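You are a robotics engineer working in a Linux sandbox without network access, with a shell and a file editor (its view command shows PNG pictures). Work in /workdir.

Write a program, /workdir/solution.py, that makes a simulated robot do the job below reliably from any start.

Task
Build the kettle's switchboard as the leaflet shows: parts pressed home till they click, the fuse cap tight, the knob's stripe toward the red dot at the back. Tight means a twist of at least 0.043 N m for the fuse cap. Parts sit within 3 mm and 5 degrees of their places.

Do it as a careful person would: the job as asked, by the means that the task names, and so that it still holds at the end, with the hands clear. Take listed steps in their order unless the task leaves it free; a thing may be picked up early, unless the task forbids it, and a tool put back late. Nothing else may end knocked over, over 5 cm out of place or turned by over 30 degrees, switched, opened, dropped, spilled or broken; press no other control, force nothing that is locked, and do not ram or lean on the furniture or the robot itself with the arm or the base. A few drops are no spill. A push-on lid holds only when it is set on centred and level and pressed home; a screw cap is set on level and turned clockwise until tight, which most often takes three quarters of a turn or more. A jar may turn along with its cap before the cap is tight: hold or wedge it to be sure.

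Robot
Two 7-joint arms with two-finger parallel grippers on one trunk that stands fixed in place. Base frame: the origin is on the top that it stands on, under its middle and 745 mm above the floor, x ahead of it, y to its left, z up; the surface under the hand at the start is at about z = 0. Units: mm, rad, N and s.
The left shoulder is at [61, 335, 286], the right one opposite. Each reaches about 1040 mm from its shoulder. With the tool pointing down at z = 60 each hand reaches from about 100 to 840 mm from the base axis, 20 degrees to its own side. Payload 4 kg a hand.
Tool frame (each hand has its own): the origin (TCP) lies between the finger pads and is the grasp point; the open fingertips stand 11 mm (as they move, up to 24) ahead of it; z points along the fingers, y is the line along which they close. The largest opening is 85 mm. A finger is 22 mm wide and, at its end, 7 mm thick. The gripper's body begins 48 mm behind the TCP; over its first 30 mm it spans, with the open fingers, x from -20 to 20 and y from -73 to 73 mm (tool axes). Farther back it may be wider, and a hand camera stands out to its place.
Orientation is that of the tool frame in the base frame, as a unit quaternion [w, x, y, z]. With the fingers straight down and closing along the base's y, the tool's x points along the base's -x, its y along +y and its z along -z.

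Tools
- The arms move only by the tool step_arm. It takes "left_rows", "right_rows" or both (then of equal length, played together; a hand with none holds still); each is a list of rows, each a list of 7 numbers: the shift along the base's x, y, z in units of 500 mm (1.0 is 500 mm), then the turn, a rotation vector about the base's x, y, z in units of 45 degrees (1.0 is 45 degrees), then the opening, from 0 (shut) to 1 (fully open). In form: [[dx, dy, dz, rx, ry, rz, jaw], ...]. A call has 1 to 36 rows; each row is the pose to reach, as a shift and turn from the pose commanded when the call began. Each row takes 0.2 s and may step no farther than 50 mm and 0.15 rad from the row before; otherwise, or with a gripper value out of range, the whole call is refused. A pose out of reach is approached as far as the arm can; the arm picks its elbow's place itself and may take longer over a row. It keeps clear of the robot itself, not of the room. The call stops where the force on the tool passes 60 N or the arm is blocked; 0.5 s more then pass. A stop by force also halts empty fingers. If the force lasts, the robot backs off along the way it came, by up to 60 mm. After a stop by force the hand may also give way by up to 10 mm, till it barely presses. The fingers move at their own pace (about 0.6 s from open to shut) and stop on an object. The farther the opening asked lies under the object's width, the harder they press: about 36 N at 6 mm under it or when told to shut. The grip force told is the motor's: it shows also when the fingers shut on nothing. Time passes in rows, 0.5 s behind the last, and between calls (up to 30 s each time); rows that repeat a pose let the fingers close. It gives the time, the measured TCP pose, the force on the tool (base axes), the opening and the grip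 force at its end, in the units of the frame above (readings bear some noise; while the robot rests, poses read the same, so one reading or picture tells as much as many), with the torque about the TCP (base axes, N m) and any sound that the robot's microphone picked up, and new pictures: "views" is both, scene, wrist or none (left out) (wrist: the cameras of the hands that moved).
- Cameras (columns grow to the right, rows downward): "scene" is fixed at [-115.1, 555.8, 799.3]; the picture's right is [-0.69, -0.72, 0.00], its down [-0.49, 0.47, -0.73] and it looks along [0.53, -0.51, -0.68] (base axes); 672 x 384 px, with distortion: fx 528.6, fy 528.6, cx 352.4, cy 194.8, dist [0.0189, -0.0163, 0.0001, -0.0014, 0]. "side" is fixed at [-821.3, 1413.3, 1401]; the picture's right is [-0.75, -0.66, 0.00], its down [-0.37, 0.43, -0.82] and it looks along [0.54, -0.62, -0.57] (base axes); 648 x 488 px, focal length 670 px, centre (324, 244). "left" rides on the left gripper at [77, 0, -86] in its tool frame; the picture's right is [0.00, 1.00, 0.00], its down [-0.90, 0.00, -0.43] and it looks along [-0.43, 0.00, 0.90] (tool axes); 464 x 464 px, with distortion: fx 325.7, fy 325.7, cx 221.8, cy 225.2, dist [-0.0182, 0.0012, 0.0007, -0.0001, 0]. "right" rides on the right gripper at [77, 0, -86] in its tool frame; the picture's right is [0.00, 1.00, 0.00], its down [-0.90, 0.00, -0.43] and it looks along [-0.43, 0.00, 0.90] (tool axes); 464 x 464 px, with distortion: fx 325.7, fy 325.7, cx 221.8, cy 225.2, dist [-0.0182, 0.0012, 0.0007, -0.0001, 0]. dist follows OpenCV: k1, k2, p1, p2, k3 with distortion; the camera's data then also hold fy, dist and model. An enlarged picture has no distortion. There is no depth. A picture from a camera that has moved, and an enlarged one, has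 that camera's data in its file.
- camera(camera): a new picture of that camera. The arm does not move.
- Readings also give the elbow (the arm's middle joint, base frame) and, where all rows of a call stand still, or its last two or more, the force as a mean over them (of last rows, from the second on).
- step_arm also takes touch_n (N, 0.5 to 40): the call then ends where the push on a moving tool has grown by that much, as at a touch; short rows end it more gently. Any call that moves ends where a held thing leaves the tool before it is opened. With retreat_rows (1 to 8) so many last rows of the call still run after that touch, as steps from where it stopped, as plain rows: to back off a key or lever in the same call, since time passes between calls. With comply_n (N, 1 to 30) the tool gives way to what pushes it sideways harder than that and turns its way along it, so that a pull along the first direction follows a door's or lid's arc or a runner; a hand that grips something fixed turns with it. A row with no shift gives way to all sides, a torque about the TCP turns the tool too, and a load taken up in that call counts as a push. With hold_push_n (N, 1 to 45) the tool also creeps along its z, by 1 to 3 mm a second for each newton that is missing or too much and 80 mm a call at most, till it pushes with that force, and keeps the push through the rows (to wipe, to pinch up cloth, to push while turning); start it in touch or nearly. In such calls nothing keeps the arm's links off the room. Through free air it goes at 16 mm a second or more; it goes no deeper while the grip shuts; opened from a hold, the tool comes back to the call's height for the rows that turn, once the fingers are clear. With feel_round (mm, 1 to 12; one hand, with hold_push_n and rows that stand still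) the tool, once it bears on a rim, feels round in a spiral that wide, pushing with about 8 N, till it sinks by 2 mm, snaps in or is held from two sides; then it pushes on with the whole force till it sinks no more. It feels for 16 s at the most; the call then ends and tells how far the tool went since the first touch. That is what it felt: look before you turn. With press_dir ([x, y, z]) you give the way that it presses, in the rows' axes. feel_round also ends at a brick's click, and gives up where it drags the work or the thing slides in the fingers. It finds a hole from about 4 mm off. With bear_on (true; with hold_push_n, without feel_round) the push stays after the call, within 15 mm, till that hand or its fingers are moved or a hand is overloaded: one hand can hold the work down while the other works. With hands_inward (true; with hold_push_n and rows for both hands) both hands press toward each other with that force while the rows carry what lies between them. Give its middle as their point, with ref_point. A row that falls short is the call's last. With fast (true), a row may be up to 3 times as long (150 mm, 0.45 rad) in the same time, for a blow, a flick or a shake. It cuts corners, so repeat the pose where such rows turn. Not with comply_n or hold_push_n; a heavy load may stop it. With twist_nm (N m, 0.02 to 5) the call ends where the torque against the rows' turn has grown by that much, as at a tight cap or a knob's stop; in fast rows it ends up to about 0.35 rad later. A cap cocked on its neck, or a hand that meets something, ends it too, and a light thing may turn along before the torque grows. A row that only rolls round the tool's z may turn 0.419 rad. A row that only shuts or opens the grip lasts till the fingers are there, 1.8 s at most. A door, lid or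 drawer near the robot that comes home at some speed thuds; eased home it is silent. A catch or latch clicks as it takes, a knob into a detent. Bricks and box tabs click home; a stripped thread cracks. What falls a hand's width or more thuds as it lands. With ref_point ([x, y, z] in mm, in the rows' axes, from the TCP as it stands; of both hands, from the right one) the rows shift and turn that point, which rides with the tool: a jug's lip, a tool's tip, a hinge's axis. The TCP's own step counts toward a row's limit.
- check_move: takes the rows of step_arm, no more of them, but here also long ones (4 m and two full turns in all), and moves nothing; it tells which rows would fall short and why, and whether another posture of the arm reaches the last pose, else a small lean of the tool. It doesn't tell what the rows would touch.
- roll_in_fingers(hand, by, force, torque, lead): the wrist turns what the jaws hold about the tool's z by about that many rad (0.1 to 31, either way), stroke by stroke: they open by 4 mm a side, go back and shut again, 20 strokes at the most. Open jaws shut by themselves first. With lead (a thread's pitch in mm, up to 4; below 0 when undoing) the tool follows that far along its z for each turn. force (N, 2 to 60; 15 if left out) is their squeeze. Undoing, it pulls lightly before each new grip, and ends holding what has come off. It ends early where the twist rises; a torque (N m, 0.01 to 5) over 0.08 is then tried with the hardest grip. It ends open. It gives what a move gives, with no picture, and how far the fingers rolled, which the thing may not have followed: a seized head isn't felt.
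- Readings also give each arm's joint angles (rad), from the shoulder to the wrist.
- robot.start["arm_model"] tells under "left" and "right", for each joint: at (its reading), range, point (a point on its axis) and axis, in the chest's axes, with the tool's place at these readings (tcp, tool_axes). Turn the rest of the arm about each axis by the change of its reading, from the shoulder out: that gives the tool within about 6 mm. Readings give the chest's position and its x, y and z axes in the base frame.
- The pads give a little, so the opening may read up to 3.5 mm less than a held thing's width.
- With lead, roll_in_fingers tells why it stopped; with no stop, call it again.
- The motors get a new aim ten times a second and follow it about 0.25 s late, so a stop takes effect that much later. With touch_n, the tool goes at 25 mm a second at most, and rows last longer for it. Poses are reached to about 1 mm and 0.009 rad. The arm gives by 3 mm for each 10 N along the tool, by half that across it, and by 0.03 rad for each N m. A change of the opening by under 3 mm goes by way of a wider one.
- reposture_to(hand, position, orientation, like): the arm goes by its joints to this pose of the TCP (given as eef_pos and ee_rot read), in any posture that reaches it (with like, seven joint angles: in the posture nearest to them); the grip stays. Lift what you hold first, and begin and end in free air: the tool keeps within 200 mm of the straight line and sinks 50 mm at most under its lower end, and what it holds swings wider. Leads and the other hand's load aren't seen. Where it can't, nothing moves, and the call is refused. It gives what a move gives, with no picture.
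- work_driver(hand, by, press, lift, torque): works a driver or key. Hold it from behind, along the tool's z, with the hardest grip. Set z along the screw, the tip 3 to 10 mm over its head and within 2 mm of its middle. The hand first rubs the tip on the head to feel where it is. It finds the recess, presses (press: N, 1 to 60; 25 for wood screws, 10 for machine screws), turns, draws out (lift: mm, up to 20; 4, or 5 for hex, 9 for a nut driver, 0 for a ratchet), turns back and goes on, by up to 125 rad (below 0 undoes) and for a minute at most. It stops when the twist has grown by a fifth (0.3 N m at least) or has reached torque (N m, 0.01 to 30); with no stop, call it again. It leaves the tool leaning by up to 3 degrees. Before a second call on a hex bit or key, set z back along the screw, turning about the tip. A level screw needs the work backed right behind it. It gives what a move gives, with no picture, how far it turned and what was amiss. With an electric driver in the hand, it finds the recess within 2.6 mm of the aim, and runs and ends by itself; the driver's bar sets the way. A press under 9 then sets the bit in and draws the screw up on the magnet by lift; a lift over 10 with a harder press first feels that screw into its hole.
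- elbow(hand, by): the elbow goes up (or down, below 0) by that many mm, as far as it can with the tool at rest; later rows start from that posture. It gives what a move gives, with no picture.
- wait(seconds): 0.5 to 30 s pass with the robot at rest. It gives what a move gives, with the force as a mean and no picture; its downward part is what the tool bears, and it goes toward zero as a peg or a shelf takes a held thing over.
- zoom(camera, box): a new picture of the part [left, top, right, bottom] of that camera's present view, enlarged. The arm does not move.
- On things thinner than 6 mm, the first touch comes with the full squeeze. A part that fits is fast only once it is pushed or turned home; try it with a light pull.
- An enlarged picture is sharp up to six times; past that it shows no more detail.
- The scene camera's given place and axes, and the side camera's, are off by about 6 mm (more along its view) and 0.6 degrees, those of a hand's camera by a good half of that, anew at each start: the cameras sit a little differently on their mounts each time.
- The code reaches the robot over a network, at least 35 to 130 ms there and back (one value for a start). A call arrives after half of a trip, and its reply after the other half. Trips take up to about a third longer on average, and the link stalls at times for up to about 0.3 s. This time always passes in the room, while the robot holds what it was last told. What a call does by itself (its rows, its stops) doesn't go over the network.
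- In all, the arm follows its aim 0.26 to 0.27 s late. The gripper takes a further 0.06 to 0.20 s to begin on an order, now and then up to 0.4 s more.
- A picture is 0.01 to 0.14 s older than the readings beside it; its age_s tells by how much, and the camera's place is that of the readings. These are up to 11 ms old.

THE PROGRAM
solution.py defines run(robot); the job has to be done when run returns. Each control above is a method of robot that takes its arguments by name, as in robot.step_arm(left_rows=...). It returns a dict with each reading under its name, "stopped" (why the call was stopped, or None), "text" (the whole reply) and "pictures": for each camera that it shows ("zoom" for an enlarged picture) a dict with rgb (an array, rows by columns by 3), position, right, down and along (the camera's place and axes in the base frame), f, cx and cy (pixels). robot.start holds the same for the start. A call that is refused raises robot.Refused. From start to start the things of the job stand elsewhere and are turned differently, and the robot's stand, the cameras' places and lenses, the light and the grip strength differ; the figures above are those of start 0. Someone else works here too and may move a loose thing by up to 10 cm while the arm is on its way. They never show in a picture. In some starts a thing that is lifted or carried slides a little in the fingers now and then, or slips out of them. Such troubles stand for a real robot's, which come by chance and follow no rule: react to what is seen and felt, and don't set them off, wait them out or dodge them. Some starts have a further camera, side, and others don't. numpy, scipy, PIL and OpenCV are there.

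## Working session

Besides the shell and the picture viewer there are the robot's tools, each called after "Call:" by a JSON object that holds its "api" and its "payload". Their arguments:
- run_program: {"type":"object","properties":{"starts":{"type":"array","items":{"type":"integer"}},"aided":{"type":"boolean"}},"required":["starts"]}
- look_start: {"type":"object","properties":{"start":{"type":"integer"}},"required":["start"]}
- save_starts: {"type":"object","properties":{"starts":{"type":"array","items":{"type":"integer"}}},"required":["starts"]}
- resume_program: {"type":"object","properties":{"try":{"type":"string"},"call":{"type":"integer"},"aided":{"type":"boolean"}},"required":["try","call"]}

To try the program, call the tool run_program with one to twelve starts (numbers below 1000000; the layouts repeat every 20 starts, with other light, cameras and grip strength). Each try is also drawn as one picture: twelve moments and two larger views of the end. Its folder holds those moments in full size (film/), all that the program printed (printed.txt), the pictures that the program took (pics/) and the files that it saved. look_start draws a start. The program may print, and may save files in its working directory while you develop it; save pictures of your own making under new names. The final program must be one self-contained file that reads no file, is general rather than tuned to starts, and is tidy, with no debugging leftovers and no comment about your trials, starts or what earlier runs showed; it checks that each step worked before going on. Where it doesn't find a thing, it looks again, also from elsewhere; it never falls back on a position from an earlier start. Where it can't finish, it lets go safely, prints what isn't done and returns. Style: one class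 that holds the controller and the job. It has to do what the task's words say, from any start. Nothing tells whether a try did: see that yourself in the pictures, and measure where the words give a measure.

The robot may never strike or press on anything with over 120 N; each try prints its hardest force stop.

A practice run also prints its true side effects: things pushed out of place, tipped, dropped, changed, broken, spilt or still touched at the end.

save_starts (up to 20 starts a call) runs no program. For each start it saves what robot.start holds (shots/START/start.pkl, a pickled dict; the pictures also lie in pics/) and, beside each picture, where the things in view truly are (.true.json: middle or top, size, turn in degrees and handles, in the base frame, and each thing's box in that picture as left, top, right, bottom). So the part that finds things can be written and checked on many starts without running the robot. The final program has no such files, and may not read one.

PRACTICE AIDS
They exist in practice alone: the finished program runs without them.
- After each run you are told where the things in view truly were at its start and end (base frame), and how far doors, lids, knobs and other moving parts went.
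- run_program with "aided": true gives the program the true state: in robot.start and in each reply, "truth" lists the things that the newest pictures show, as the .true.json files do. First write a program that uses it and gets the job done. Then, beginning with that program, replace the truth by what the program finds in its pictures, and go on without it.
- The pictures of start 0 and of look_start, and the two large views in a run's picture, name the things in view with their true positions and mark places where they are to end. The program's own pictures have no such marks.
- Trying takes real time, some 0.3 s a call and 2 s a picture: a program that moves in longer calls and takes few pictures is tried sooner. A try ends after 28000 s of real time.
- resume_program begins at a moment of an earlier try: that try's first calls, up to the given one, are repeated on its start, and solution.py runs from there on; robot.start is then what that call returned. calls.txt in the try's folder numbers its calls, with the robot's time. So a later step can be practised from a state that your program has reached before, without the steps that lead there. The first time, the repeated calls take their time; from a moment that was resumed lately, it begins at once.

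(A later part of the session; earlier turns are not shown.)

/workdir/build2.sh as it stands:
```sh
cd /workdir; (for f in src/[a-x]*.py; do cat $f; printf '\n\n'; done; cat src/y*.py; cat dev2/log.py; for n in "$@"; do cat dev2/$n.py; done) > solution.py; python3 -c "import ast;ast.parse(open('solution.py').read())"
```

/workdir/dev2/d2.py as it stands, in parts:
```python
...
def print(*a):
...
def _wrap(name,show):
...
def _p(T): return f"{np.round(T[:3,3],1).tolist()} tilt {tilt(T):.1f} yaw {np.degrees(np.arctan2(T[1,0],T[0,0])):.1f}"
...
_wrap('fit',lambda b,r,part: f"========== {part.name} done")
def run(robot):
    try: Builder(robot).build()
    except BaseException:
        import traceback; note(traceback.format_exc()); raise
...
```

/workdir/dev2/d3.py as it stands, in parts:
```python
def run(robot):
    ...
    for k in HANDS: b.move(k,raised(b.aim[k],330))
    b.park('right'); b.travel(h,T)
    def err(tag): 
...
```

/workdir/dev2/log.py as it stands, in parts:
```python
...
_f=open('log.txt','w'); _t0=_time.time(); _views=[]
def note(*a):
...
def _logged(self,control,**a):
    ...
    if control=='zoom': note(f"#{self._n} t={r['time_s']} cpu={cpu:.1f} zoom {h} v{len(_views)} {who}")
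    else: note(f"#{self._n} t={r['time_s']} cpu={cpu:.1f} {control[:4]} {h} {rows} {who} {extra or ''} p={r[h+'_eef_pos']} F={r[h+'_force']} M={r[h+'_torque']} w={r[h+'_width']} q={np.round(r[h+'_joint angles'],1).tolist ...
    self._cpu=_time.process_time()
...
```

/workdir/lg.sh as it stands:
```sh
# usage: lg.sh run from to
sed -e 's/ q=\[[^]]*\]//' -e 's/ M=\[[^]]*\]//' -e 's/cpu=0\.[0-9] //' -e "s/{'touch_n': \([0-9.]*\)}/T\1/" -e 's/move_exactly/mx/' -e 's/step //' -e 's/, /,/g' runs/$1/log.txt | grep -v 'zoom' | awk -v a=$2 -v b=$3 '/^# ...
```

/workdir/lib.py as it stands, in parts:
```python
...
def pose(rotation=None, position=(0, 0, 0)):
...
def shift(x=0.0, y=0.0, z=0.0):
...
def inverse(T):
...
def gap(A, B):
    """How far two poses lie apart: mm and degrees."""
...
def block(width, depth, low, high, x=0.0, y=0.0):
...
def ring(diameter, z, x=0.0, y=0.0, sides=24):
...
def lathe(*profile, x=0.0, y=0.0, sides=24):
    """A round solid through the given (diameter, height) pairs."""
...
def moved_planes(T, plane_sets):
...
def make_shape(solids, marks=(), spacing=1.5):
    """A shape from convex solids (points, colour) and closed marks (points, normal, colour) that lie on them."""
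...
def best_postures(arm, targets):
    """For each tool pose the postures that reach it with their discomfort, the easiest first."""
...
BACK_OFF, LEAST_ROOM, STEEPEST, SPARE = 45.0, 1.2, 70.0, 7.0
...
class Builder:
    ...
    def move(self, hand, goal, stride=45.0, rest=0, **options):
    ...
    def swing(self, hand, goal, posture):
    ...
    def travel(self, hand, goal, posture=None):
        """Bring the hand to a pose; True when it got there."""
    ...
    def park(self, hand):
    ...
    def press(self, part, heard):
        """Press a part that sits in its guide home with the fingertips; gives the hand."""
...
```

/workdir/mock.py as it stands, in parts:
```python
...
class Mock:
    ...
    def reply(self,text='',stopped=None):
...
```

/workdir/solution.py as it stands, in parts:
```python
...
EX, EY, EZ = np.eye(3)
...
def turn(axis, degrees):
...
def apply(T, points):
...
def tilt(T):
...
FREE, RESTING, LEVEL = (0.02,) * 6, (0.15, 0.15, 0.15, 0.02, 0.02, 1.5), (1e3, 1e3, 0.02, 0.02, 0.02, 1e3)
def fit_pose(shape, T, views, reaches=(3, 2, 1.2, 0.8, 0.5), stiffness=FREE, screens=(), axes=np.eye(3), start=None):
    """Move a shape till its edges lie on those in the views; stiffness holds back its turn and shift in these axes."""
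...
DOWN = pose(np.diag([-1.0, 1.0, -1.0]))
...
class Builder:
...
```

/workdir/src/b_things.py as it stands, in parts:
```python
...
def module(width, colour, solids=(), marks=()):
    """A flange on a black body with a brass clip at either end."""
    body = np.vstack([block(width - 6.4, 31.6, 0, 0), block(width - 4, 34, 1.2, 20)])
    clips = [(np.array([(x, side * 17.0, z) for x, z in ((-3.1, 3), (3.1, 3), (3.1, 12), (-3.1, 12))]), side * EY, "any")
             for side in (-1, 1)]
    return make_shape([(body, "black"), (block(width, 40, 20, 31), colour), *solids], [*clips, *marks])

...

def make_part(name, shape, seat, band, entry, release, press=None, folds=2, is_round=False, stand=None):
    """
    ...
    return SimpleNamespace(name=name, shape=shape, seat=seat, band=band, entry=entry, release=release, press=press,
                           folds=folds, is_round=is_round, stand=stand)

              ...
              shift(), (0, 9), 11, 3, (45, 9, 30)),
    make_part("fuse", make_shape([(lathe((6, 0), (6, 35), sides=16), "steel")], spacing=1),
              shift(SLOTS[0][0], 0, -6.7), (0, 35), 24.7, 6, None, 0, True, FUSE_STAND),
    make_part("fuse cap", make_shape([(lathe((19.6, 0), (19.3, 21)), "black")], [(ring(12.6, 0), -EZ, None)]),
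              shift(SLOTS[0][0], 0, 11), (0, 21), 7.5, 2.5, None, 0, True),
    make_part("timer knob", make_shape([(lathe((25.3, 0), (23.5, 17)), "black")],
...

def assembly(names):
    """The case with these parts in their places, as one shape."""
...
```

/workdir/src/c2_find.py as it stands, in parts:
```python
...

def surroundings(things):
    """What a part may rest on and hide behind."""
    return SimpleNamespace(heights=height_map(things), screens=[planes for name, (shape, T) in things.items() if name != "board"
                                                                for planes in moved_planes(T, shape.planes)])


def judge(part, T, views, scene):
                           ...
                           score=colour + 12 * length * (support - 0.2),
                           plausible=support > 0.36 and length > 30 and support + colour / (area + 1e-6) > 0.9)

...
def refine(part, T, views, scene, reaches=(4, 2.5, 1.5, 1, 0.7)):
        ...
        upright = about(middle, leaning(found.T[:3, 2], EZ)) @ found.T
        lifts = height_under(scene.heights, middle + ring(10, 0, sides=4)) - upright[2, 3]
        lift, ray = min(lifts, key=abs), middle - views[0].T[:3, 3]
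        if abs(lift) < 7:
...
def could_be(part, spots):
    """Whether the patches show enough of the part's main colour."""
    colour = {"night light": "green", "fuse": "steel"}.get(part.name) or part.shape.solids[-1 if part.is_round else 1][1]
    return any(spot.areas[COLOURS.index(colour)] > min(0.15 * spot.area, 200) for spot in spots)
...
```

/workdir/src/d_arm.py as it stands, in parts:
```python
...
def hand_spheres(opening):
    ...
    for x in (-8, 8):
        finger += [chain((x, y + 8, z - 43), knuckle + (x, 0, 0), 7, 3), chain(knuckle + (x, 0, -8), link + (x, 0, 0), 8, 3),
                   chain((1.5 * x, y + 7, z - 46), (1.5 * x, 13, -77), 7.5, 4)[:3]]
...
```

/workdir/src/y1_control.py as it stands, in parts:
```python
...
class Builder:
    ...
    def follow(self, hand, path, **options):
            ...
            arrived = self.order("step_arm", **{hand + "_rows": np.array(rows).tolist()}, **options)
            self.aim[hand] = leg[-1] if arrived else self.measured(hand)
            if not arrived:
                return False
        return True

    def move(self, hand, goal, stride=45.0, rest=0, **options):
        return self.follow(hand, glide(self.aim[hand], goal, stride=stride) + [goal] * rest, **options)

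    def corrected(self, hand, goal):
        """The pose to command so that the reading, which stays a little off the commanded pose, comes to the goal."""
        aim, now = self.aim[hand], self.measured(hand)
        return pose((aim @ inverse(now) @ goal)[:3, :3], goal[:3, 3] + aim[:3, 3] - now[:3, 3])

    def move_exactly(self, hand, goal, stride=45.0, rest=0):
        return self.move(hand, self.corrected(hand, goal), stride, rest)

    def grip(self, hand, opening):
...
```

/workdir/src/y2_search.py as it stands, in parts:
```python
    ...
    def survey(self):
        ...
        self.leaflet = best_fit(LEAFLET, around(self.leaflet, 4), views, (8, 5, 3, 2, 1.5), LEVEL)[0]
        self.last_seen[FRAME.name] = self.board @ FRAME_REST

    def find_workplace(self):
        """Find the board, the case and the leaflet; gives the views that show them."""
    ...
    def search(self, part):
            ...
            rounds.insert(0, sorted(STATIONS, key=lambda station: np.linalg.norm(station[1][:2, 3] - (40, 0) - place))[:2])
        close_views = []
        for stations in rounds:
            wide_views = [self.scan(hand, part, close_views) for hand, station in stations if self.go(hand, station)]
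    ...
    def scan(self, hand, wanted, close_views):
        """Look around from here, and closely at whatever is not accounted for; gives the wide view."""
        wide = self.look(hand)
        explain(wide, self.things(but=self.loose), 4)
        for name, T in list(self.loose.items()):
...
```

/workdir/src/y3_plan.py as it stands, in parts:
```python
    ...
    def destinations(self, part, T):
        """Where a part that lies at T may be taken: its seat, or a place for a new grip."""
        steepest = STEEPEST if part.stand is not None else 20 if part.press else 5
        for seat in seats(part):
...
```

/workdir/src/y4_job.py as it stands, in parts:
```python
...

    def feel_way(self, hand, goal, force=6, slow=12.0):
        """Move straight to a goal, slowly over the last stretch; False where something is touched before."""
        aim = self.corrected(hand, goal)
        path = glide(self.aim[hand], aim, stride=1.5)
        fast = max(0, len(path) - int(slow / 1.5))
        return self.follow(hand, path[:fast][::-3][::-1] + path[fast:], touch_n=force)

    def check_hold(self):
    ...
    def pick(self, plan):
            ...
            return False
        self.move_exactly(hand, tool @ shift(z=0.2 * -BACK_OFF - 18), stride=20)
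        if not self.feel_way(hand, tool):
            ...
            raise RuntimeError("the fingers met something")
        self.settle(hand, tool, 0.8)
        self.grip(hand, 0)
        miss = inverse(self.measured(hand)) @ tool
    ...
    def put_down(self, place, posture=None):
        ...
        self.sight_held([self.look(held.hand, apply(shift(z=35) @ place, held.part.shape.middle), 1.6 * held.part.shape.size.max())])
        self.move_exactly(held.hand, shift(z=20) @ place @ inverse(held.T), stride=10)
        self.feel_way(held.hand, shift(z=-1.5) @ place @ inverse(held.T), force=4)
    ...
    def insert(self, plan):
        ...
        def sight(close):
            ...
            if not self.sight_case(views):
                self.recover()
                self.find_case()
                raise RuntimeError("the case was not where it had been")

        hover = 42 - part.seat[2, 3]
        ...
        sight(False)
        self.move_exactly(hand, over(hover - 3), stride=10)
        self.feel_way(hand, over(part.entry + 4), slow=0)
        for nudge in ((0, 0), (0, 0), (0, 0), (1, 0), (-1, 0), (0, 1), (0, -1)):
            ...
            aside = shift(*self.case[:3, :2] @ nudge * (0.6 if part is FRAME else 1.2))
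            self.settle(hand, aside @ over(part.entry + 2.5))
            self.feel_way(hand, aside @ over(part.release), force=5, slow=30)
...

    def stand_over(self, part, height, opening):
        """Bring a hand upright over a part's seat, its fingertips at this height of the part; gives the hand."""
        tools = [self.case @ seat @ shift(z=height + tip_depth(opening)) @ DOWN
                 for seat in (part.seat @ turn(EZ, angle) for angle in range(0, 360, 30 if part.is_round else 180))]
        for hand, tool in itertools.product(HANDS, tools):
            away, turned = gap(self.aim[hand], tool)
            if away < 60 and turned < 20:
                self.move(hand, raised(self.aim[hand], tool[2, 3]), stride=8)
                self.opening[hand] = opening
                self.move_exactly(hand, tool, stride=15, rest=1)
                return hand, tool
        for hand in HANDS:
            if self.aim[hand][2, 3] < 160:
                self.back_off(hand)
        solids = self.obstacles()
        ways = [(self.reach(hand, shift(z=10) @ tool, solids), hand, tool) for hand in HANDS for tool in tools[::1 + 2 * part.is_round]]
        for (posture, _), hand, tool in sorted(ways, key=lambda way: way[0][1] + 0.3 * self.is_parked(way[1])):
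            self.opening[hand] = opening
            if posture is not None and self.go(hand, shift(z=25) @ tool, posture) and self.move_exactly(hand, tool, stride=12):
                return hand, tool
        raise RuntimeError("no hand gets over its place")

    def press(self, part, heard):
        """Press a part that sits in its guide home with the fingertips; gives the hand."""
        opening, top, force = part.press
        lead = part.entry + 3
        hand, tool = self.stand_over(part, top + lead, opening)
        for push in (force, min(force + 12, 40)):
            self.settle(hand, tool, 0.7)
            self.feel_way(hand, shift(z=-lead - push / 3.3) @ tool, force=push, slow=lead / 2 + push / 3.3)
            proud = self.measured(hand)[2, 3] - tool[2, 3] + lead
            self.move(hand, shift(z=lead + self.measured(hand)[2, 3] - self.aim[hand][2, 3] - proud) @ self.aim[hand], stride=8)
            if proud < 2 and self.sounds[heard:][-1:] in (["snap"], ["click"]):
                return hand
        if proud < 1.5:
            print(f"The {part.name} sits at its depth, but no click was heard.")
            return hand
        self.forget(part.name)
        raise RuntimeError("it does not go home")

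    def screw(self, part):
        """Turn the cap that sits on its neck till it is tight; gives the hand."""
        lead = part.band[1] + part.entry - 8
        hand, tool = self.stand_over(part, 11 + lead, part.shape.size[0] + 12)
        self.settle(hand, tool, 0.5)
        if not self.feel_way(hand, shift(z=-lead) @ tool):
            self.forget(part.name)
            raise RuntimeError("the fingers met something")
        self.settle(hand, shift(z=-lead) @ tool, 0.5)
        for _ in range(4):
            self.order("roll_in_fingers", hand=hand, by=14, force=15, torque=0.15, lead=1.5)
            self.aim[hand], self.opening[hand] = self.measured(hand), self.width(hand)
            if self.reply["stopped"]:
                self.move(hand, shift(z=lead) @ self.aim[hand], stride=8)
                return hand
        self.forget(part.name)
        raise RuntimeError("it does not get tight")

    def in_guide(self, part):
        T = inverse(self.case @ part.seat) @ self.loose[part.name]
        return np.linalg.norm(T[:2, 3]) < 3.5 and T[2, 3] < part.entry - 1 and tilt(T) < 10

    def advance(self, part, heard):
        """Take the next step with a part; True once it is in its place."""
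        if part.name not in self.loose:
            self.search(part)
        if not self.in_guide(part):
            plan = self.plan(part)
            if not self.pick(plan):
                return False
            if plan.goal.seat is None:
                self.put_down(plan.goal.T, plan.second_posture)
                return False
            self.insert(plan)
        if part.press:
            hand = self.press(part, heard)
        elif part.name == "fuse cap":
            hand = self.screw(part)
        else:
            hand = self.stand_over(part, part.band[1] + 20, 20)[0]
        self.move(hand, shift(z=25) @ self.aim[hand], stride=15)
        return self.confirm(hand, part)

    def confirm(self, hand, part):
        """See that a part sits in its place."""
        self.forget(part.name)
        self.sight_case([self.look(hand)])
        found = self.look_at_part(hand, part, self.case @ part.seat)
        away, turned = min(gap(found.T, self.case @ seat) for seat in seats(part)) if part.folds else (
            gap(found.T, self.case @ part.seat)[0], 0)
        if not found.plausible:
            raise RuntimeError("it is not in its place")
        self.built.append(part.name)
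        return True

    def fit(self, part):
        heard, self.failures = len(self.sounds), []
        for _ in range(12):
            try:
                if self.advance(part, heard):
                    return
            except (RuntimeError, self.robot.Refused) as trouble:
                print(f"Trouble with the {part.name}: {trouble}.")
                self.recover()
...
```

```bash
cd /workdir; grep '^E' runs/020_start0/log.txt; sh lg.sh 019_start1 265 300 200
```

```text
E down [0.0, 0.0, 0.0] [0.0, 0.0, 0.0]
E up [0.0, 0.0, 0.0] [0.0, 0.0, 0.0]
E down [0.0, 0.0, 0.0] [0.0, 0.0, 0.0]
E up [0.0, 0.0, 0.0] [0.0, 0.0, 0.0]
E down [0.0, 0.0, 0.0] [0.0, 0.0, 0.0]
E up [0.0, 0.0, 0.0] [0.0, 0.0, 0.0]
E down [0.0, 0.0, 0.0] [0.0, 0.0, 0.0]
E up [0.0, 0.0, 0.0] [0.0, 0.0, 0.0]
E down rest [0.0, 0.0, 0.0] [0.0, 0.0, 0.0]
E up rest [0.0, 0.0, 0.0] [0.0, 0.0, 0.0]
E down rest [0.0, 0.0, 0.0] [0.0, 0.0, 0.0]
E up rest [0.0, 0.0, 0.0] [0.0, 0.0, 0.0]
E down rest [0.0, 0.0, 0.0] [0.0, 0.0, 0.0]
E up rest [0.0, 0.0, 0.0] [0.0, 0.0, 0.0]
E down rest [0.0, 0.0, 0.0] [0.0, 0.0, 0.0]
E up rest [0.0, 0.0, 0.0] [0.0, 0.0, 0.0]
E micro y [0.0, 0.0, 0.0] [0.0, 0.0, 0.0]
E micro y [0.0, 0.0, 0.0] [0.0, 0.0, 0.0]
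E micro y [0.0, 0.0, 0.0] [0.0, 0.0, 0.0]
E micro y [0.0, 0.0, 0.0] [0.0, 0.0, 0.0]
E micro y [0.0, 0.0, 0.0] [0.0, 0.0, 0.0]
E micro y [0.0, 0.0, 0.0] [0.0, 0.0, 0.0]
E micro y [0.0, 0.0, 0.0] [0.0, 0.0, 0.0]
E step z [0.0, 0.0, 0.0] [0.0, 0.0, 0.0]
E step z [0.0, 0.0, 0.0] [0.0, 0.0, 0.0]
E step z [0.0, 0.0, 0.0] [0.0, 0.0, 0.0]
E step z [0.0, 0.0, 0.0] [0.0, 0.0, 0.0]
E step z [0.0, 0.0, 0.0] [0.0, 0.0, 0.0]
E step z [0.0, 0.0, 0.0] [0.0, 0.0, 0.0]
E step z [0.0, 0.0, 0.0] [0.0, 0.0, 0.0]
E still [0.1, 0.1, -0.1] [0.0, 0.0, 0.0]
E still [0.1, 0.1, -0.1] [0.0, 0.0, 0.0]
E still [0.1, 0.1, -0.1] [0.0, 0.0, 0.0]
E nano [0.0, 0.0, 0.0] [0.0, 0.0, 0.0]
E nano [0.0, 0.0, 0.0] [0.0, 0.0, 0.0]
E nano [0.0, 0.0, 0.0] [0.0, 0.0, 0.0]
E nano [0.0, 0.0, 0.0] [0.0, 0.0, 0.0]
E nano [0.0, 0.0, 0.0] [0.0, 0.0, 0.0]
E down slow [0.0, 0.0, 0.0] [0.0, 0.0, 0.0]
E up [0.0, 0.0, 0.0] [0.0, 0.0, 0.0]
E down slow [0.0, 0.0, 0.0] [0.0, 0.0, 0.0]
E up [0.0, 0.0, 0.0] [0.0, 0.0, 0.0]
E down slow [0.0, 0.0, 0.0] [0.0, 0.0, 0.0]
E up [0.0, 0.0, 0.0] [0.0, 0.0, 0.0]
E down slow [0.0, 0.0, 0.0] [0.0, 0.0, 0.0]
E up [0.0, 0.0, 0.0] [0.0, 0.0, 0.0]
#265 t=372.0 right 1 mx<settle  p=[379.8,-49.9,107.9] F=[-0.1,0.1,-1.2] w=40.1 
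#266 t=373.9 right 9 feel_way<insert T5 p=[379.9,-50.3,103.1] F=[0.3,-2.9,0.3] w=40.1 stopped in row 6 (right hand): the force on the tool changed by as much as was asked; the commanded pose now lies 
#267 t=375.0 right 2 insert<advance  p=[379.2,-48.4,106.9] F=[0.2,0.3,0.3] w=40.1 
>> sight_held [-7.09,-0.02,-46.31] r[23.6,0.0,178.4] sure False at [379.2,-53.5,60.3] tilt 0.1 yaw 89.8
>> sight_case True [380.16  -9.7   59.  ] -90.16
#270 t=376.8 right 1 mx<settle  p=[380.0,-49.8,107.8] F=[0.4,0.3,-0.2] w=40.1 
#271 t=377.7 right 1 mx<settle  p=[380.2,-49.8,107.9] F=[-0.5,0.0,-0.9] w=40.1 
#272 t=378.6 right 1 mx<settle  p=[380.2,-50.1,108.7] F=[0.2,-0.5,-1.1] w=40.1 
#273 t=379.4 right 1 mx<settle  p=[381.2,-49.5,108.3] F=[-0.4,0.0,0.0] w=40.1 
#274 t=381.9 right 9 feel_way<insert T5 p=[379.9,-50.5,96.1] F=[2.3,-2.2,0.5] w=40.1 
#275 t=383.4 right 1 grip<let_go  p=[379.4,-49.6,96.1] F=[0.1,0.0,-0.1] w=47.0 
#276 t=384.7 right 3 stand_over<press  p=[379.4,-49.6,117.8] F=[-0.4,-0.5,0.3] w=47.0 
#277 t=386.0 right 3 mx<stand_over  p=[380.0,-55.1,117.0] F=[-0.7,0.0,-0.1] w=22.4 
#278 t=386.8 right 1 mx<settle  p=[380.3,-55.2,116.2] F=[0.3,0.6,1.0] w=22.4 
#279 t=387.7 right 1 mx<settle  p=[380.1,-55.1,117.2] F=[0.1,0.2,0.5] w=22.4 
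#280 t=391.3 right 15 feel_way<press T25 p=[380.2,-53.7,94.0] F=[-2.3,-2.4,17.5] w=22.9 heard: snap
#281 t=392.8 right 4 press<advance  p=[379.4,-54.5,116.5] F=[0.8,0.5,-0.1] w=22.2 
#282 t=393.9 right 2 advance<fit  p=[379.6,-54.4,142.3] F=[-0.5,-0.1,0.5] w=22.2 
>> sight_case True [380.08  -9.59  59.  ] -90.24
>> look_at_part two-pin socket sup 0.63 col 0.77 [380.1,-56.3,39.0] tilt 2.7 yaw -90.3 moved [1.5 2.7]
>> fit ========== two-pin socket done
>> plan timer unit left cost 0.76 w 40 spare 18 grasp [4.11,-0.0,40.85] r[23.5,-0.0,178.5] slant 15 seat [379.7,-99.4,49.0] tilt 0.0 yaw -90.2
#285 t=399.8 cpu=2.1 right 12 travel<park  p=[328.7,-447.9,300.4] F=[-0.4,0.0,0.2] w=22.2 
#286 t=404.4 left 18 travel<go  p=[146.6,-264.4,83.8] F=[-0.9,-0.1,0.9] w=58.2 
>> look_at_part timer unit sup 0.81 col 0.84 [130.6,-258.4,-0.0] tilt 0.0 yaw -9.9 moved [0.1 0.1]
#288 t=405.8 left 1 mx<pick  p=[141.3,-259.9,67.6] F=[-0.1,1.1,-0.3] w=58.2 
#289 t=408.9 left 12 feel_way<pick T6 p=[135.3,-259.0,42.0] F=[-1.2,0.7,-0.8] w=58.2 
#290 t=409.7 left 1 mx<settle  p=[134.6,-259.5,41.0] F=[-1.3,0.3,0.3] w=58.2 
#291 t=411.5 left 1 grip<pick  p=[134.8,-259.2,41.3] F=[0.1,-0.6,0.0] w=39.9 
#292 t=413.0 left 4 pick<advance  p=[134.6,-259.0,71.5] F=[0.1,-0.5,-1.2] w=39.9 
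#293 t=416.0 left 11 travel<carry  p=[379.2,-107.4,143.8] F=[-0.6,0.6,-0.3] w=39.9 
>> sight_held [-6.6,0.38,-41.02] r[-23.1,-0.0,-178.5] sure True at [378.6,-103.4,102.4] tilt 0.3 yaw -89.9
>> sight_case True [379.95  -9.31  59.  ] -90.12
#295 t=417.7 left 1 mx<insert  p=[380.1,-103.8,138.9] F=[0.1,-0.4,-0.3] w=39.9 
#296 t=420.0 left 8 feel_way<insert T6 p=[380.2,-101.5,104.3] F=[0.4,0.8,-1.6] w=39.9 
>> sight_held [-6.47,0.44,-41.02] r[-23.2,-0.1,-178.4] sure True at [380.0,-97.2,63.0] tilt 0.4 yaw -90.3
>> sight_case True [379.87  -9.52  59.  ] -90.14
#299 t=422.1 left 1 mx<settle  p=[381.1,-103.1,103.3] F=[-0.3,0.0,-0.2] w=39.9 
#300 t=423.1 left 1 mx<settle  p=[380.6,-103.6,103.0] F=[0.7,-0.7,-1.1] w=39.9 
```

```bash
cd /workdir; head -12 runs/020_start0/log.txt | cut -c1-420
```

```text
#1 t=0.9 cpu=0.0 step left 1 _run_code<_run_module_as_main  p=[471.6, 453.0, 329.7] F=[0.9, -0.4, 0.0] M=[-0.01, 0.01, -0.01] w=85.5 q=[0.2, 0.3, 0.6, 1.5, -0.2, 1.4, -2.7] 
#2 t=1.8 cpu=0.0 step right 1 _run_code<_run_module_as_main  p=[376.2, 8.0, 349.7] F=[-0.3, 0.1, 0.1] M=[0.0, -0.01, 0.0] w=85.1 q=[0.8, 0.4, -0.0, 1.3, 0.0, 1.5, 2.3] 
#3 t=6.7 cpu=0.3 step right 20 travel<park  p=[335.8, -391.0, 307.7] F=[0.3, 0.3, -0.1] M=[-0.02, -0.02, -0.02] w=85.1 q=[0.3, -0.1, 0.5, 1.9, 0.0, 1.3, 0.6] 
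#4 t=8.1 cpu=0.0 step right 3 travel<park  p=[330.5, -449.0, 299.7] F=[-0.2, 0.5, -0.2] M=[0.01, 0.0, 0.0] w=85.1 q=[0.2, -0.0, 0.6, 1.9, 0.0, 1.3, 0.4] 
#5 t=13.2 cpu=0.5 step left 20 _run_code<_run_module_as_main {'touch_n': 5} p=[465.8, 426.1, 317.8] F=[1.1, 0.1, -0.2] M=[-0.02, 0.01, -0.02] w=85.5 q=[0.2, 0.3, 0.6, 1.5, -0.2, 1.4, -2.8] 
#6 t=17.9 cpu=0.0 step left 20 _run_code<_run_module_as_main {'touch_n': 5} p=[460.8, 399.1, 306.0] F=[0.4, 0.8, -0.7] M=[0.01, 0.02, 0.04] w=85.5 q=[0.3, 0.3, 0.6, 1.6, -0.2, 1.3, -3.0] 
#7 t=22.6 cpu=0.0 step left 20 _run_code<_run_module_as_main {'touch_n': 5} p=[454.3, 372.0, 294.1] F=[-0.8, 0.0, 0.2] M=[0.02, -0.02, -0.03] w=85.5 q=[0.6, 0.3, 0.9, 1.7, -0.2, 1.3, -3.1] 
#8 t=27.2 cpu=0.0 step left 20 _run_code<_run_module_as_main {'touch_n': 5} p=[448.9, 346.4, 281.5] F=[-0.6, -0.1, 0.7] M=[0.01, -0.01, 0.02] w=85.5 q=[0.8, 0.4, 1.2, 1.7, -0.4, 1.3, -3.1] 
#9 t=31.9 cpu=0.0 step left 20 _run_code<_run_module_as_main {'touch_n': 5} p=[442.8, 318.2, 270.4] F=[-0.1, -0.7, 0.5] M=[0.0, -0.01, 0.0] w=85.5 q=[1.0, 0.7, 1.7, 1.8, -0.7, 1.5, -2.9] 
#10 t=36.6 cpu=0.0 step left 20 _run_code<_run_module_as_main {'touch_n': 5} p=[437.1, 291.0, 259.3] F=[0.2, -0.2, 0.2] M=[0.0, 0.02, -0.01] w=85.5 q=[1.1, 0.8, 1.8, 1.8, -0.8, 1.6, -2.9] 
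#11 t=41.2 cpu=0.0 step left 20 _run_code<_run_module_as_main {'touch_n': 5} p=[432.2, 265.8, 246.6] F=[-0.6, 0.3, -1.0] M=[0.01, 0.0, 0.0] w=85.5 q=[1.1, 0.9, 1.8, 1.8, -0.8, 1.6, -3.0] 
#12 t=45.9 cpu=0.0 step left 20 _run_code<_run_module_as_main {'touch_n': 5} p=[426.1, 238.5, 234.1] F=[0.2, 0.0, -0.2] M=[0.01, -0.02, 0.02] w=85.5 q=[1.2, 1.0, 1.9, 1.9, -0.9, 1.7, -3.1] 
```

```bash
cd /workdir; python3 - <<'EOF'
s=open('dev2/d3.py').read()
s=s.replace("b.park('right'); b.travel(h,T)","b.park('right'); b.swing(h,shift(z=120)@T,best_postures(b.arms[h],[T])[0][0][1]); assert b.move(h,T)")
open('dev2/d3.py','w').write(s)
EOF
sh build2.sh d3
```

```text
(no output)
```

Call:
{"api": "run_program", "payload": {"starts": [0], "aided": true}}

```text
start 0: the program ran to its end; ended at 100 s after 55 calls; force stops 0; side effects: none; picture: runs/021_start0/film.png
truly, at the start (base frame, mm): fuse middle [435.0, 300.0, 27.0], turned -90.0 degrees; fuse holder middle [531.0, 170.0, 19.0], turned -51.0 degrees; pilot lamp middle [224.0, -214.0, 26.0], turned -64.0 degrees; red switch middle [342.0, -228.0, 26.0], turned 14.0 degrees; three-pin socket middle [489.0, 315.0, 25.0], turned 88.0 degrees; white switch middle [198.0, 206.0, 26.0], turned -34.0 degrees; two-pin socket middle [483.0, 385.0, 16.0], turned 70.0 degrees; timer unit middle [443.0, -255.0, 30.0], turned 48.0 degrees; cover frame middle [255.0, -10.0, 24.0], turned -90.0 degrees; fuse cap middle [418.0, 328.0, 20.0], turned -97.0 degrees; timer knob middle [283.0, -394.0, 9.0], turned -89.0 degrees; night light middle [476.0, -362.0, 34.0], turned -108.0 degrees; switchboard case middle [380.0, -10.0, 34.0], turned -90.0 degrees; green work board middle [340.0, -10.0, 14.0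], turned -90.0 degrees; leaflet middle [610.0, -110.0, 133.0], turned -90.0 degrees
truly, at the end (base frame, mm): fuse middle [435.0, 300.0, 27.0], turned -90.0 degrees; fuse holder middle [531.0, 170.0, 19.0], turned -51.0 degrees; pilot lamp middle [224.0, -214.0, 26.0], turned -64.0 degrees; red switch middle [342.0, -228.0, 26.0], turned 14.0 degrees; three-pin socket middle [489.0, 315.0, 25.0], turned 88.0 degrees; two-pin socket middle [483.0, 385.0, 16.0], turned 70.0 degrees; timer unit middle [443.0, -255.0, 30.0], turned 48.0 degrees; cover frame middle [255.0, -10.0, 24.0], turned -90.0 degrees; fuse cap middle [418.0, 328.0, 20.0], turned -97.0 degrees; timer knob middle [283.0, -394.0, 9.0], turned -89.0 degrees; night light middle [476.0, -362.0, 34.0], turned -108.0 degrees; switchboard case middle [380.0, -10.0, 34.0], turned -90.0 degrees; green work board middle [340.0, -10.0, 14.0], turned -90.0 degrees; leaflet middle [610.0, -110.0, 133.0], turned -90.0 degrees
```

```bash
cd /workdir; grep '^E' runs/021_start0/log.txt
```

```text
E down [-0.6, -0.3, -0.3] [-0.08, -0.24, 0.08]
E up [-0.8, -0.1, 0.3] [-0.08, -0.24, 0.08]
E down [0.2, 0.3, 0.1] [-0.08, -0.24, 0.08]
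E up [0.0, 0.3, -0.3] [-0.08, -0.24, 0.16]
E down [0.2, -0.2, 0.0] [-0.08, -0.24, 0.16]
E up [0.1, 0.0, -0.3] [-0.08, -0.24, 0.16]
E down [-0.4, 0.2, -0.3] [-0.08, -0.24, 0.08]
E up [-0.5, 0.3, 0.6] [-0.08, -0.24, 0.08]
E down rest [0.1, -0.6, 0.2] [-0.08, -0.24, 0.08]
E up rest [0.3, -0.2, -0.3] [-0.08, -0.24, 0.08]
E down rest [-0.4, 0.2, -0.7] [-0.08, -0.24, 0.08]
E up rest [0.0, 0.1, -0.4] [-0.08, -0.24, 0.08]
E down rest [0.2, 0.1, 0.4] [-0.08, -0.24, 0.08]
E up rest [0.7, -0.3, -0.2] [-0.08, -0.24, 0.08]
E down rest [-0.8, -0.7, 0.1] [-0.08, -0.24, 0.08]
E up rest [-0.5, -0.8, -0.5] [-0.08, -0.24, 0.08]
E micro y [-0.5, -1.1, -0.6] [-0.08, -0.24, 0.08]
E micro y [0.2, -0.4, 0.7] [-0.08, -0.24, 0.16]
E micro y [0.1, -0.7, 0.5] [-0.08, -0.24, 0.16]
E micro y [0.6, -0.5, 0.5] [-0.08, -0.24, 0.16]
E micro y [0.6, -0.8, 0.6] [-0.08, -0.24, 0.08]
E micro y [0.0, 0.1, 0.2] [-0.08, -0.24, 0.08]
E micro y [0.1, -0.2, 0.2] [-0.08, -0.24, 0.08]
E step z [0.2, -0.4, -0.4] [-0.08, -0.24, 0.08]
E step z [0.0, -0.6, -0.1] [-0.08, -0.24, 0.08]
E step z [0.1, -0.3, 0.3] [-0.08, -0.24, 0.08]
E step z [0.0, -0.4, -0.3] [-0.08, -0.24, 0.08]
E step z [0.0, -0.1, 0.3] [-0.08, -0.24, 0.08]
E step z [0.0, -0.5, 0.3] [-0.08, -0.24, 0.08]
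E step z [0.2, -0.5, 0.9] [-0.08, -0.24, 0.08]
E still [0.2, -0.5, 1.0] [-0.08, -0.24, 0.08]
E still [0.2, -0.5, 1.0] [-0.08, -0.24, 0.08]
E still [0.2, -0.5, 1.0] [-0.08, -0.24, 0.08]
E nano [0.2, -0.5, 1.0] [-0.08, -0.24, 0.08]
E nano [0.1, -0.5, 1.0] [-0.08, -0.24, 0.08]
E nano [0.1, -0.5, 1.0] [-0.08, -0.24, 0.08]
E nano [0.1, -0.5, 1.0] [-0.08, -0.24, 0.08]
E nano [0.1, -0.5, 1.0] [-0.08, -0.24, 0.08]
E down slow [0.4, 0.4, -0.9] [-0.08, -0.24, 0.08]
E up [0.4, -0.1, -0.6] [-0.08, -0.24, 0.16]
E down slow [-0.8, 0.2, 0.2] [-0.16, -0.16, 0.16]
E up [-0.8, 0.0, 0.4] [-0.16, -0.16, 0.16]
E down slow [0.4, -0.3, 0.0] [-0.16, -0.16, 0.16]
E up [0.0, 0.0, -0.7] [-0.16, -0.16, 0.16]
E down slow [0.4, -0.4, 0.8] [-0.16, -0.16, 0.16]
E up [-1.2, -0.8, 0.4] [-0.16, -0.16, 0.16]
```

```bash
cd /workdir; grep -h -o 'stopped in row.*' runs/019_start*/log.txt | sort | uniq -c | sort -rn | head -3; grep -rh -o 'the commanded pose now lies[^|]*' runs/0*/log.txt runs/0*/printed.txt 2>/dev/null| sort | uniq -c | sort -rn | head -5; grep -rh -o 'stopped in row[^|]*' runs/0*/*.txt | sed 's/row [0-9]*//' | sort | uniq -c | sort -rn | head
```

```text
      3 stopped in row 6 (left hand): the force on the tool changed by as much as was asked; the commanded pose now lies on the row's line, as far along as the tool got
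      2 stopped in row 9 (right hand): the force on the tool changed by as much as was asked; the commanded pose now lies on the row's line, as far along as the tool got
      2 stopped in row 6 (right hand): the force on the tool changed by as much as was asked; the commanded pose now lies on the row's line, as far along as the tool got
     56 the commanded pose now lies on the row's line, as far along as the tool got
      8 the commanded pose now lies on the row's line, as far along as the tool got"]
     29 stopped in  (right hand): the force on the tool changed by as much as was asked; the commanded pose now lies on the row's line, as far along as the tool got
     27 stopped in  (left hand): the force on the tool changed by as much as was asked; the commanded pose now lies on the row's line, as far along as the tool got
      8 stopped in  (right hand): the force on the tool changed by as much as was asked; the commanded pose now lies on the row's line, as far along as the tool got"]
      4 stopped in  (right hand): the arm was blocked (upper arm on something outside); the commanded pose is now the measured one
      4 stopped in  (left hand): it sank and bears again, or is held from two sides; the commanded pose is now the measured one
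      2 stopped in  (right hand): it sank and bears again, or is held from two sides; the commanded pose is now the measured one
      1 stopped in  (left hand): the held thing left the tool; the commanded pose is now the measured one
```

```bash
cd /workdir; cp -r src keep/src_019; python3 - <<'EOF'
import re
def sub(f,a,b,n=1):
    s=open(f).read(); assert s.count(a)>=1,(f,a); assert n==0 or s.count(a)==n,(f,a,s.count(a)); open(f,'w').write(s.replace(a,b))
f='src/y1_control.py'
sub(f,'''            self.aim[hand] = leg[-1] if arrived else self.measured(hand)
            if not arrived:
                return False
        return True

    def move(self, hand, goal, stride=45.0, rest=0, **options):
        return self.follow(hand, glide(self.aim[hand], goal, stride=stride) + [goal] * rest, **options)

    def corrected(self, hand, goal):
        """The pose to command so that the reading, which stays a little off the commanded pose, comes to the goal."""
        aim, now = self.aim[hand], self.measured(hand)
        return pose((aim @ inverse(now) @ goal)[:3, :3], goal[:3, 3] + aim[:3, 3] - now[:3, 3])

    def move_exactly(self, hand, goal, stride=45.0, rest=0):
        return self.move(hand, self.corrected(hand, goal), stride, rest)
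''','''            self.aim[hand] = self.reckon(hand, [start, *leg], arrived)
            if not arrived:
                return False
        return True

    def reckon(self, hand, path, arrived):
        """The pose that the arm now tends to: the rows' end, mended a little by the reading, which scatters around it."""
        now = self.measured(hand)
        if not arrived:
            on_line = "row's line" in self.reply["text"]
            return min(through(path, stride=0.25), key=lambda T: sum(gap(T, now))) if on_line else now
        if np.linalg.norm(self.reply[hand + "_force"]) > 2.5:
            return path[-1]
        trust = 0.25 if 0.1 < gap(path[-2], path[-1])[0] < 16 else 0.0
        return pose(now[:3, :3], path[-1][:3, 3] + trust * (now - path[-1])[:3, 3])

    def move(self, hand, goal, stride=45.0, rest=0, **options):
        return self.follow(hand, glide(self.aim[hand], goal, stride=stride) + [goal] * rest, **options)
''')
f='src/d_arm.py'
sub(f,"chain(knuckle + (x, 0, -8), link + (x, 0, 0), 8, 3)","chain(knuckle + (x, 0, -8), link + (x, 0, 0), 8, 5)")
f='src/b_things.py'
sub(f,'(block(width, 40, 20, 31), colour), *solids]','(block(width - 0.3, 39.7, 20.15, 30.85), colour), *solids]')
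sub(f,"block(width - 4, 34, 1.2, 20)","block(width - 4, 34, 1.2, 20.15)")
sub(f,'''make_shape([(lathe((6, 0), (6, 35), sides=16), "steel")], spacing=1),
              shift(SLOTS[0][0], 0, -6.7), (0, 35), 24.7, 6, None, 0, True, FUSE_STAND)''','''make_shape([(lathe((6, low), (6, high), sides=16), colour)
                                  for low, high, colour in ((6, 29, "any"), (0, 6, "steel"), (29, 35, "steel"))], spacing=1),
              shift(SLOTS[0][0], 0, -6.7), (0, 35), 24.7, 6, (0, 35, 4), 0, True, FUSE_STAND)''')
sub(f,"7.5, 2.5, None, 0, True)","7.5, 2.5, (0, 21, 4), 0, True)")
sub(f,"entry, release, press=None, folds=2","entry, release, press, folds=2")
sub(f,"is_round=is_round, stand=stand)","is_round=is_round, stand=stand, clicks=press[2] > 10)")
f='src/c2_find.py'
sub(f,'''[planes for name, (shape, T) in things.items() if name != "board"
                                                                for planes in moved_planes(T, shape.planes)])''','''[planes for shape, T in things.values()
                                                                for planes in moved_planes(T, shape.planes[shape is BOARD:])])''')
sub(f,"plausible=support > 0.36 and length > 30 and","plausible=support > 0.36 and length > 0.6 * part.shape.size.max() and")
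sub(f,'''        lifts = height_under(scene.heights, middle + ring(10, 0, sides=4)) - upright[2, 3]
''','''        lifts = [*height_under(scene.heights, middle + ring(10, 0, sides=4)) - upright[2, 3],
                 *lift_needed(part.shape, upright[None], scene.heights)]
''')
f='src/y3_plan.py'
sub(f,"steepest = STEEPEST if part.stand is not None else 20 if part.press else 5","steepest = 50 if part.stand is not None else 20")
f='src/y2_search.py'
sub(f,'''        self.last_seen[FRAME.name] = self.board @ FRAME_REST
''','''        self.last_seen[FRAME.name] = self.board @ FRAME_REST
        self.locate_frame(views)
''')
sub(f,'''        close_views = []
        for stations in rounds:''','''        close_views, self.opening = [], dict.fromkeys(HANDS, 85.0)
        for stations in rounds:''')
EOF
sed -n 95,108p src/c2_find.py
```

```text
def find_spots(view, board, level=20.0):
    """Patches in a part's colours that nothing known explains: their place, size and area in each colour."""
    scale = view.f / np.linalg.norm(on_level(view, view.size / 2, level) - view.T[:3, 3])
    brush = np.ones((max(3, 2 * int(1.5 * scale) + 1),) * 2, np.uint8)
    mask = ((FOREGROUND[view.shade] > 0.5) & view.unexplained).astype(np.uint8)
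    mask = cv2.morphologyEx(cv2.morphologyEx(mask, cv2.MORPH_OPEN, brush), cv2.MORPH_CLOSE, brush)
    count, labels = cv2.connectedComponents(mask)
    rim = cv2.dilate(np.pad(view.robot_depth < 5000, 1, constant_values=True).astype(np.uint8), brush)[1:-1, 1:-1]
    spots = []
    for label in range(1, count):
        rows, columns = np.nonzero(labels == label)
        places = on_level(view, np.c_[columns, rows], level)
```

```bash
cd /workdir; cat > ed.py <<'EOF'
def sub(f,a,b,n=1):
    f='/workdir/src/'+f if not f.startswith(('src','/','dev')) else f
    s=open(f).read(); assert s.count(a)>=1,(f,a); assert n==0 or s.count(a)==n,(f,a,s.count(a)); open(f,'w').write(s.replace(a,b))
def method(f,name,new):
    """replace a def (method or function) by new text"""
    import re
    f='/workdir/src/'+f; s=open(f).read()
    m=re.search(r'^( *)def '+name+r'\(',s,re.M); ind=m.group(1)
    e=re.search(r'\n\n+(?= {0,%d}[^ \n])'%len(ind),s[m.end():])
    end=m.end()+e.start() if e else len(s.rstrip('\n'))
    new=new.strip('\n')
    if not new: open(f,'w').write(s[:m.start()]+s[end:].lstrip('\n')); return
    open(f,'w').write(s[:m.start()]+new+s[end:])
EOF
python3 - <<'EOF'
from ed import *
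sub('y2_search.py','''        close_views, self.opening = [], dict.fromkeys(HANDS, 85.0)
''','''        close_views = []
''')
sub('y2_search.py','''        wide = self.look(hand)
        explain(wide, self.things(but=self.loose), 4)''','''        if self.opening[hand] < 85:
            self.grip(hand, 85)
        wide = self.look(hand)
        explain(wide, self.things(but=self.loose), 4)''')
method('c2_find.py','surroundings','''
def surroundings(things):
    """What a part may rest on and hide behind."""
    screens = [moved_planes(T, shape.planes[1:] if shape is BOARD else shape.planes) for shape, T in things.values()]
    return SimpleNamespace(heights=height_map(things), screens=sum(screens, []))
''')
sub('c2_find.py','''        lifts = [*height_under(scene.heights, middle + ring(10, 0, sides=4)) - upright[2, 3],
                 *lift_needed(part.shape, upright[None], scene.heights)]
        lift, ray = min(lifts, key=abs), middle - views[0].T[:3, 3]
''','''        lifts = [*height_under(scene.heights, middle + ring(10, 0, sides=4)) - upright[2, 3],
                 *lift_needed(part.shape, upright[None], scene.heights), *[T[2, 3] - upright[2, 3]] * (tilt(T) < 0.01)]
        lift, ray = min(lifts, key=abs), middle - views[0].T[:3, 3]
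''')
sub('c2_find.py','''{"night light": "green", "fuse": "steel"}.get(part.name) or part.shape.solids[-1 if part.is_round else 1][1]''','''"green" if part.name == "night light" else part.shape.solids[-1 if part.is_round else 1][1]''')
f='y4_job.py'
method(f,'settle','')
method(f,'feel_way','''
    def feel_way(self, hand, goal, force=6, slow=12.0):
        """Move straight to a goal, slowly over the last stretch; False where something is touched before."""
        path = glide(self.aim[hand], goal, stride=1.5)
        fast = max(0, len(path) - int(slow / 1.5))
        return self.follow(hand, path[:fast][::-3][::-1] + path[fast:], touch_n=force)
''')
sub(f,'''        self.move_exactly(hand, tool @ shift(z=0.2 * -BACK_OFF - 18), stride=20)''','''        self.move(hand, tool @ shift(z=-0.6 * BACK_OFF), stride=12)''')
sub(f,'''        self.settle(hand, tool, 0.8)
''','')
sub(f,"self.move_exactly(held.hand, shift(z=20)","self.move(held.hand, shift(z=20)")
sub(f,'''        self.move_exactly(hand, over(hover - 3), stride=10)
''','''        self.move(hand, over(hover - 3), stride=10)
''')
sub(f,"self.settle(hand, aside @ over(part.entry + 2.5))","self.move(hand, aside @ over(part.entry + 2.5), stride=3)")
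method(f,'stand_over','''
    def stand_over(self, part, height, opening):
        """Bring a hand upright over a part's seat, its fingertips at this height of the part; gives the hand and its pose."""
        tools = [self.case @ part.seat @ turn(EZ, angle) @ shift(z=height + tip_depth(opening)) @ DOWN
                 for angle in range(0, 360, 30 if part.is_round else 180)]
        hand, tool = min(itertools.product(HANDS, tools), key=lambda way: sum(gap(self.aim[way[0]], way[1])))
        away, turned = gap(self.aim[hand], tool)
        if away < 60 and turned < 30:
            self.move(hand, raised(self.aim[hand], tool[2, 3]), stride=8)
            self.opening[hand] = opening
            self.move(hand, tool, stride=15, rest=1)
            return hand, tool
        for hand in HANDS:
            if self.aim[hand][2, 3] < 160:
                self.back_off(hand)
        solids = self.obstacles()
        ways = [(self.reach(hand, shift(z=10) @ tool, solids), hand, tool) for hand in HANDS for tool in tools[::1 + 2 * part.is_round]]
        for (posture, _), hand, tool in sorted(ways, key=lambda way: way[0][1] + 0.3 * self.is_parked(way[1])):
            self.opening[hand] = opening
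            if posture is not None and self.go(hand, shift(z=25) @ tool, posture) and self.move(hand, tool, stride=12):
                return hand, tool
        raise RuntimeError("no hand gets over its place")
''')
method(f,'press','''
    def press(self, part, heard):
        """Press a part that sits in its guide home with the fingertips, which also feel its height; gives the hand."""
        opening, top, force = part.press
        lead = part.entry - part.release + 5 if part.stand is None else 12
        hand, tool = self.stand_over(part, top + lead, opening)
        for push in (force, min(1.5 * force, 40)):
            overrun = max(4, push / 3.3)
            self.feel_way(hand, shift(z=-lead - overrun) @ tool, force=push, slow=lead / 2 + overrun)
            proud = self.measured(hand)[2, 3] - tool[2, 3] + lead
            self.move(hand, tool, stride=8)
            clicked = [sound for sound in self.sounds[heard:] if sound in ("snap", "click", "pop")][-1:] not in ([], ["pop"])
            if abs(proud) < 1.6 and (clicked or not part.clicks):
                return hand
        if abs(proud) < 1.6:
            print(f"The {part.name} sits at its depth, but no click was heard.")
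            return hand
        self.forget(part.name)
        raise RuntimeError("it does not go home")
''')
sub(f,"        lead = part.entry - part.release + 5 if part.stand is None else 12\n","        lead = min(part.entry, part.release + 6) + 3\n")
method(f,'screw','''
    def screw(self, part):
        """Turn the cap that sits on its neck till it is tight."""
        lead = part.band[1] + part.entry - 8
        hand, tool = self.stand_over(part, 11 + lead, part.shape.size[0] + 12)
        if not self.feel_way(hand, shift(z=-lead) @ tool):
            self.forget(part.name)
            raise RuntimeError("the fingers met something")
        for _ in range(3):
            self.order("roll_in_fingers", hand=hand, by=16, force=15, torque=0.12, lead=1.5)
            self.aim[hand], self.opening[hand] = self.measured(hand), self.width(hand)
            if "twist" in (self.reply["stopped"] or ""):
                return
        self.forget(part.name)
        raise RuntimeError("it does not get tight")
''')
method(f,'in_guide','''
    def in_guide(self, part):
        T = inverse(self.case) @ self.loose[part.name]
        offset = (T - part.seat)[:3, 3]
        return (np.linalg.norm(offset[:2]) < 3.5 and offset[2] < part.entry - 1 and tilt(T) < 10
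                and (part.is_round or abs(misturn(part, T)) < 30))
''')
method(f,'advance','''
    def advance(self, part, heard):
        """Take the next step with a part; True once it is in its place."""
        if part.name not in self.loose:
            self.search(part)
        if not self.in_guide(part):
            plan = self.plan(part)
            if not self.pick(plan):
                return False
            if plan.goal.seat is None:
                self.put_down(plan.goal.T, plan.second_posture)
                return False
            self.insert(plan)
        if part.name == "fuse cap":
            self.screw(part)
        return self.confirm(self.press(part, heard), part)
''')
method(f,'confirm','''
    def confirm(self, hand, part):
        """See whether a part sits in its place, the right way round."""
        self.forget(part.name)
        self.move(hand, shift(z=15) @ self.aim[hand], stride=15)
        self.sight_case([self.look(hand)])
        seat, scene = self.case @ part.seat, surroundings(self.things())
        views = [self.look(hand, apply(seat, part.shape.middle), 1.3 * part.shape.size.max() + 30)]
        guesses = [T for T in lookalikes(part, seat) if tilt(T) < 1][:None if part.folds == 1 else 1]
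        found = best_of(judge(part, fit_pose(part.shape, T, views, (2, 1.5, 1, 0.7), LEVEL, scene.screens), views, scene)
                        for T in guesses)
        self.last_fit = found
        if not found.plausible or gap(found.T, seat)[0] > 2.5:
            raise RuntimeError("it is not seen in its place")
        if abs(misturn(part, inverse(self.case) @ found.T)) > 3.5:
            self.loose[part.name] = found.T
            return False
        self.built.append(part.name)
        return True
''')
sub('b_things.py','''def assembly(names):''','''def misturn(part, T):
    """By how many degrees a part at T, in the case's axes, is turned from the nearest way that it should sit."""
    period = 360 / (part.folds or np.inf)
    return (np.degrees(np.arctan2(T[1, 0], T[0, 0])) + period / 2) % period - period / 2 if part.folds else 0.0


def assembly(names):''')
sub('b_things.py','''    period = 360 / (part.folds or np.inf)
    return (np.degrees(np.arctan2(T[1, 0], T[0, 0])) + period / 2) % period - period / 2 if part.folds else 0.0
''','''    return part.folds and (np.degrees(np.arctan2(T[1, 0], T[0, 0])) + 180 / part.folds) % (360 / part.folds) - 180 / part.folds
''')
sub(f,'''        if part.name == "fuse cap":
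            self.screw(part)
''','''        if part.name == "fuse cap":
            self.screw(part)
        elif part.is_round and abs(misturn(part, inverse(self.case) @ self.loose[part.name])) > 3:
            self.turn_straight(part)
''')
sub(f,'''    def in_guide(self, part):''','''    def turn_straight(self, part):
        """Turn the knob on its shaft till its stripe points the right way."""
        T, width = self.loose[part.name], part.shape.size[0]
        lead = part.band[1] - 4
        hand, tool = self.stand_over(part, (T - self.case @ part.seat)[2, 3] + 8 + lead, width + 10)
        tool = shift(z=-lead) @ tool
        if self.feel_way(hand, tool):
            self.grip(hand, width - 4)
            self.move(hand, tool @ turn(EZ, misturn(part, inverse(self.case) @ T)), twist_nm=0.15)
            self.grip(hand, width + 10)

    def in_guide(self, part):''')
sub(f,'''        self.recover()
        for hand in HANDS:
            self.park(hand)
''','''        self.recover()
        for hand in HANDS * 2:
            self.park(hand)
''')
sub('dev2/log.py',"p={r[h+'_eef_pos']} F=","p={r[h+'_eef_pos']} F=")
s=open('dev2/d2.py').read()
s=s.replace("def run(robot):",'''_wrap('confirm',lambda b,r,h,part: f"{r} sup {b.last_fit.support:.2f} col {b.last_fit.colour:.2f} {_p(inverse(b.case@part.seat)@b.last_fit.T)}")
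_reckon=Builder.reckon
def _reck(self,hand,path,arrived):
    r=_reckon(self,hand,path,arrived); M=self.measured(hand); A=path[-1] if arrived else r
    _f.seek(_f.tell()-1); note(f" e={np.round(M[:3,3]-A[:3,3],1).tolist()}"); return r
Builder.reckon=_reck
class _Enough(Exception): pass
_advance=Builder.advance
def _adv(self,part,heard):
    if self.reply['time_s']>LIMIT or len(self.failures)>6: raise _Enough()
    self._tries=getattr(self,'_tries',{}); self._tries[part.name]=self._tries.get(part.name,0)+1
    if self._tries[part.name]>5: raise _Enough()
    return _advance(self,part,heard)
Builder.advance=_adv
LIMIT=1100
def run(robot):''').replace("    except BaseException:","    except _Enough: print('dev limit')\n    except BaseException:")
open('dev2/d2.py','w').write(s)
EOF
grep -n "move_exactly\|settle(hand\|corrected" src/*.py; sh build2.sh d2; python3 -c "import dbg"; python3 -m pyflakes solution.py 2>&1 | head -3
```

```text
python3.13: No module named pyflakes
```

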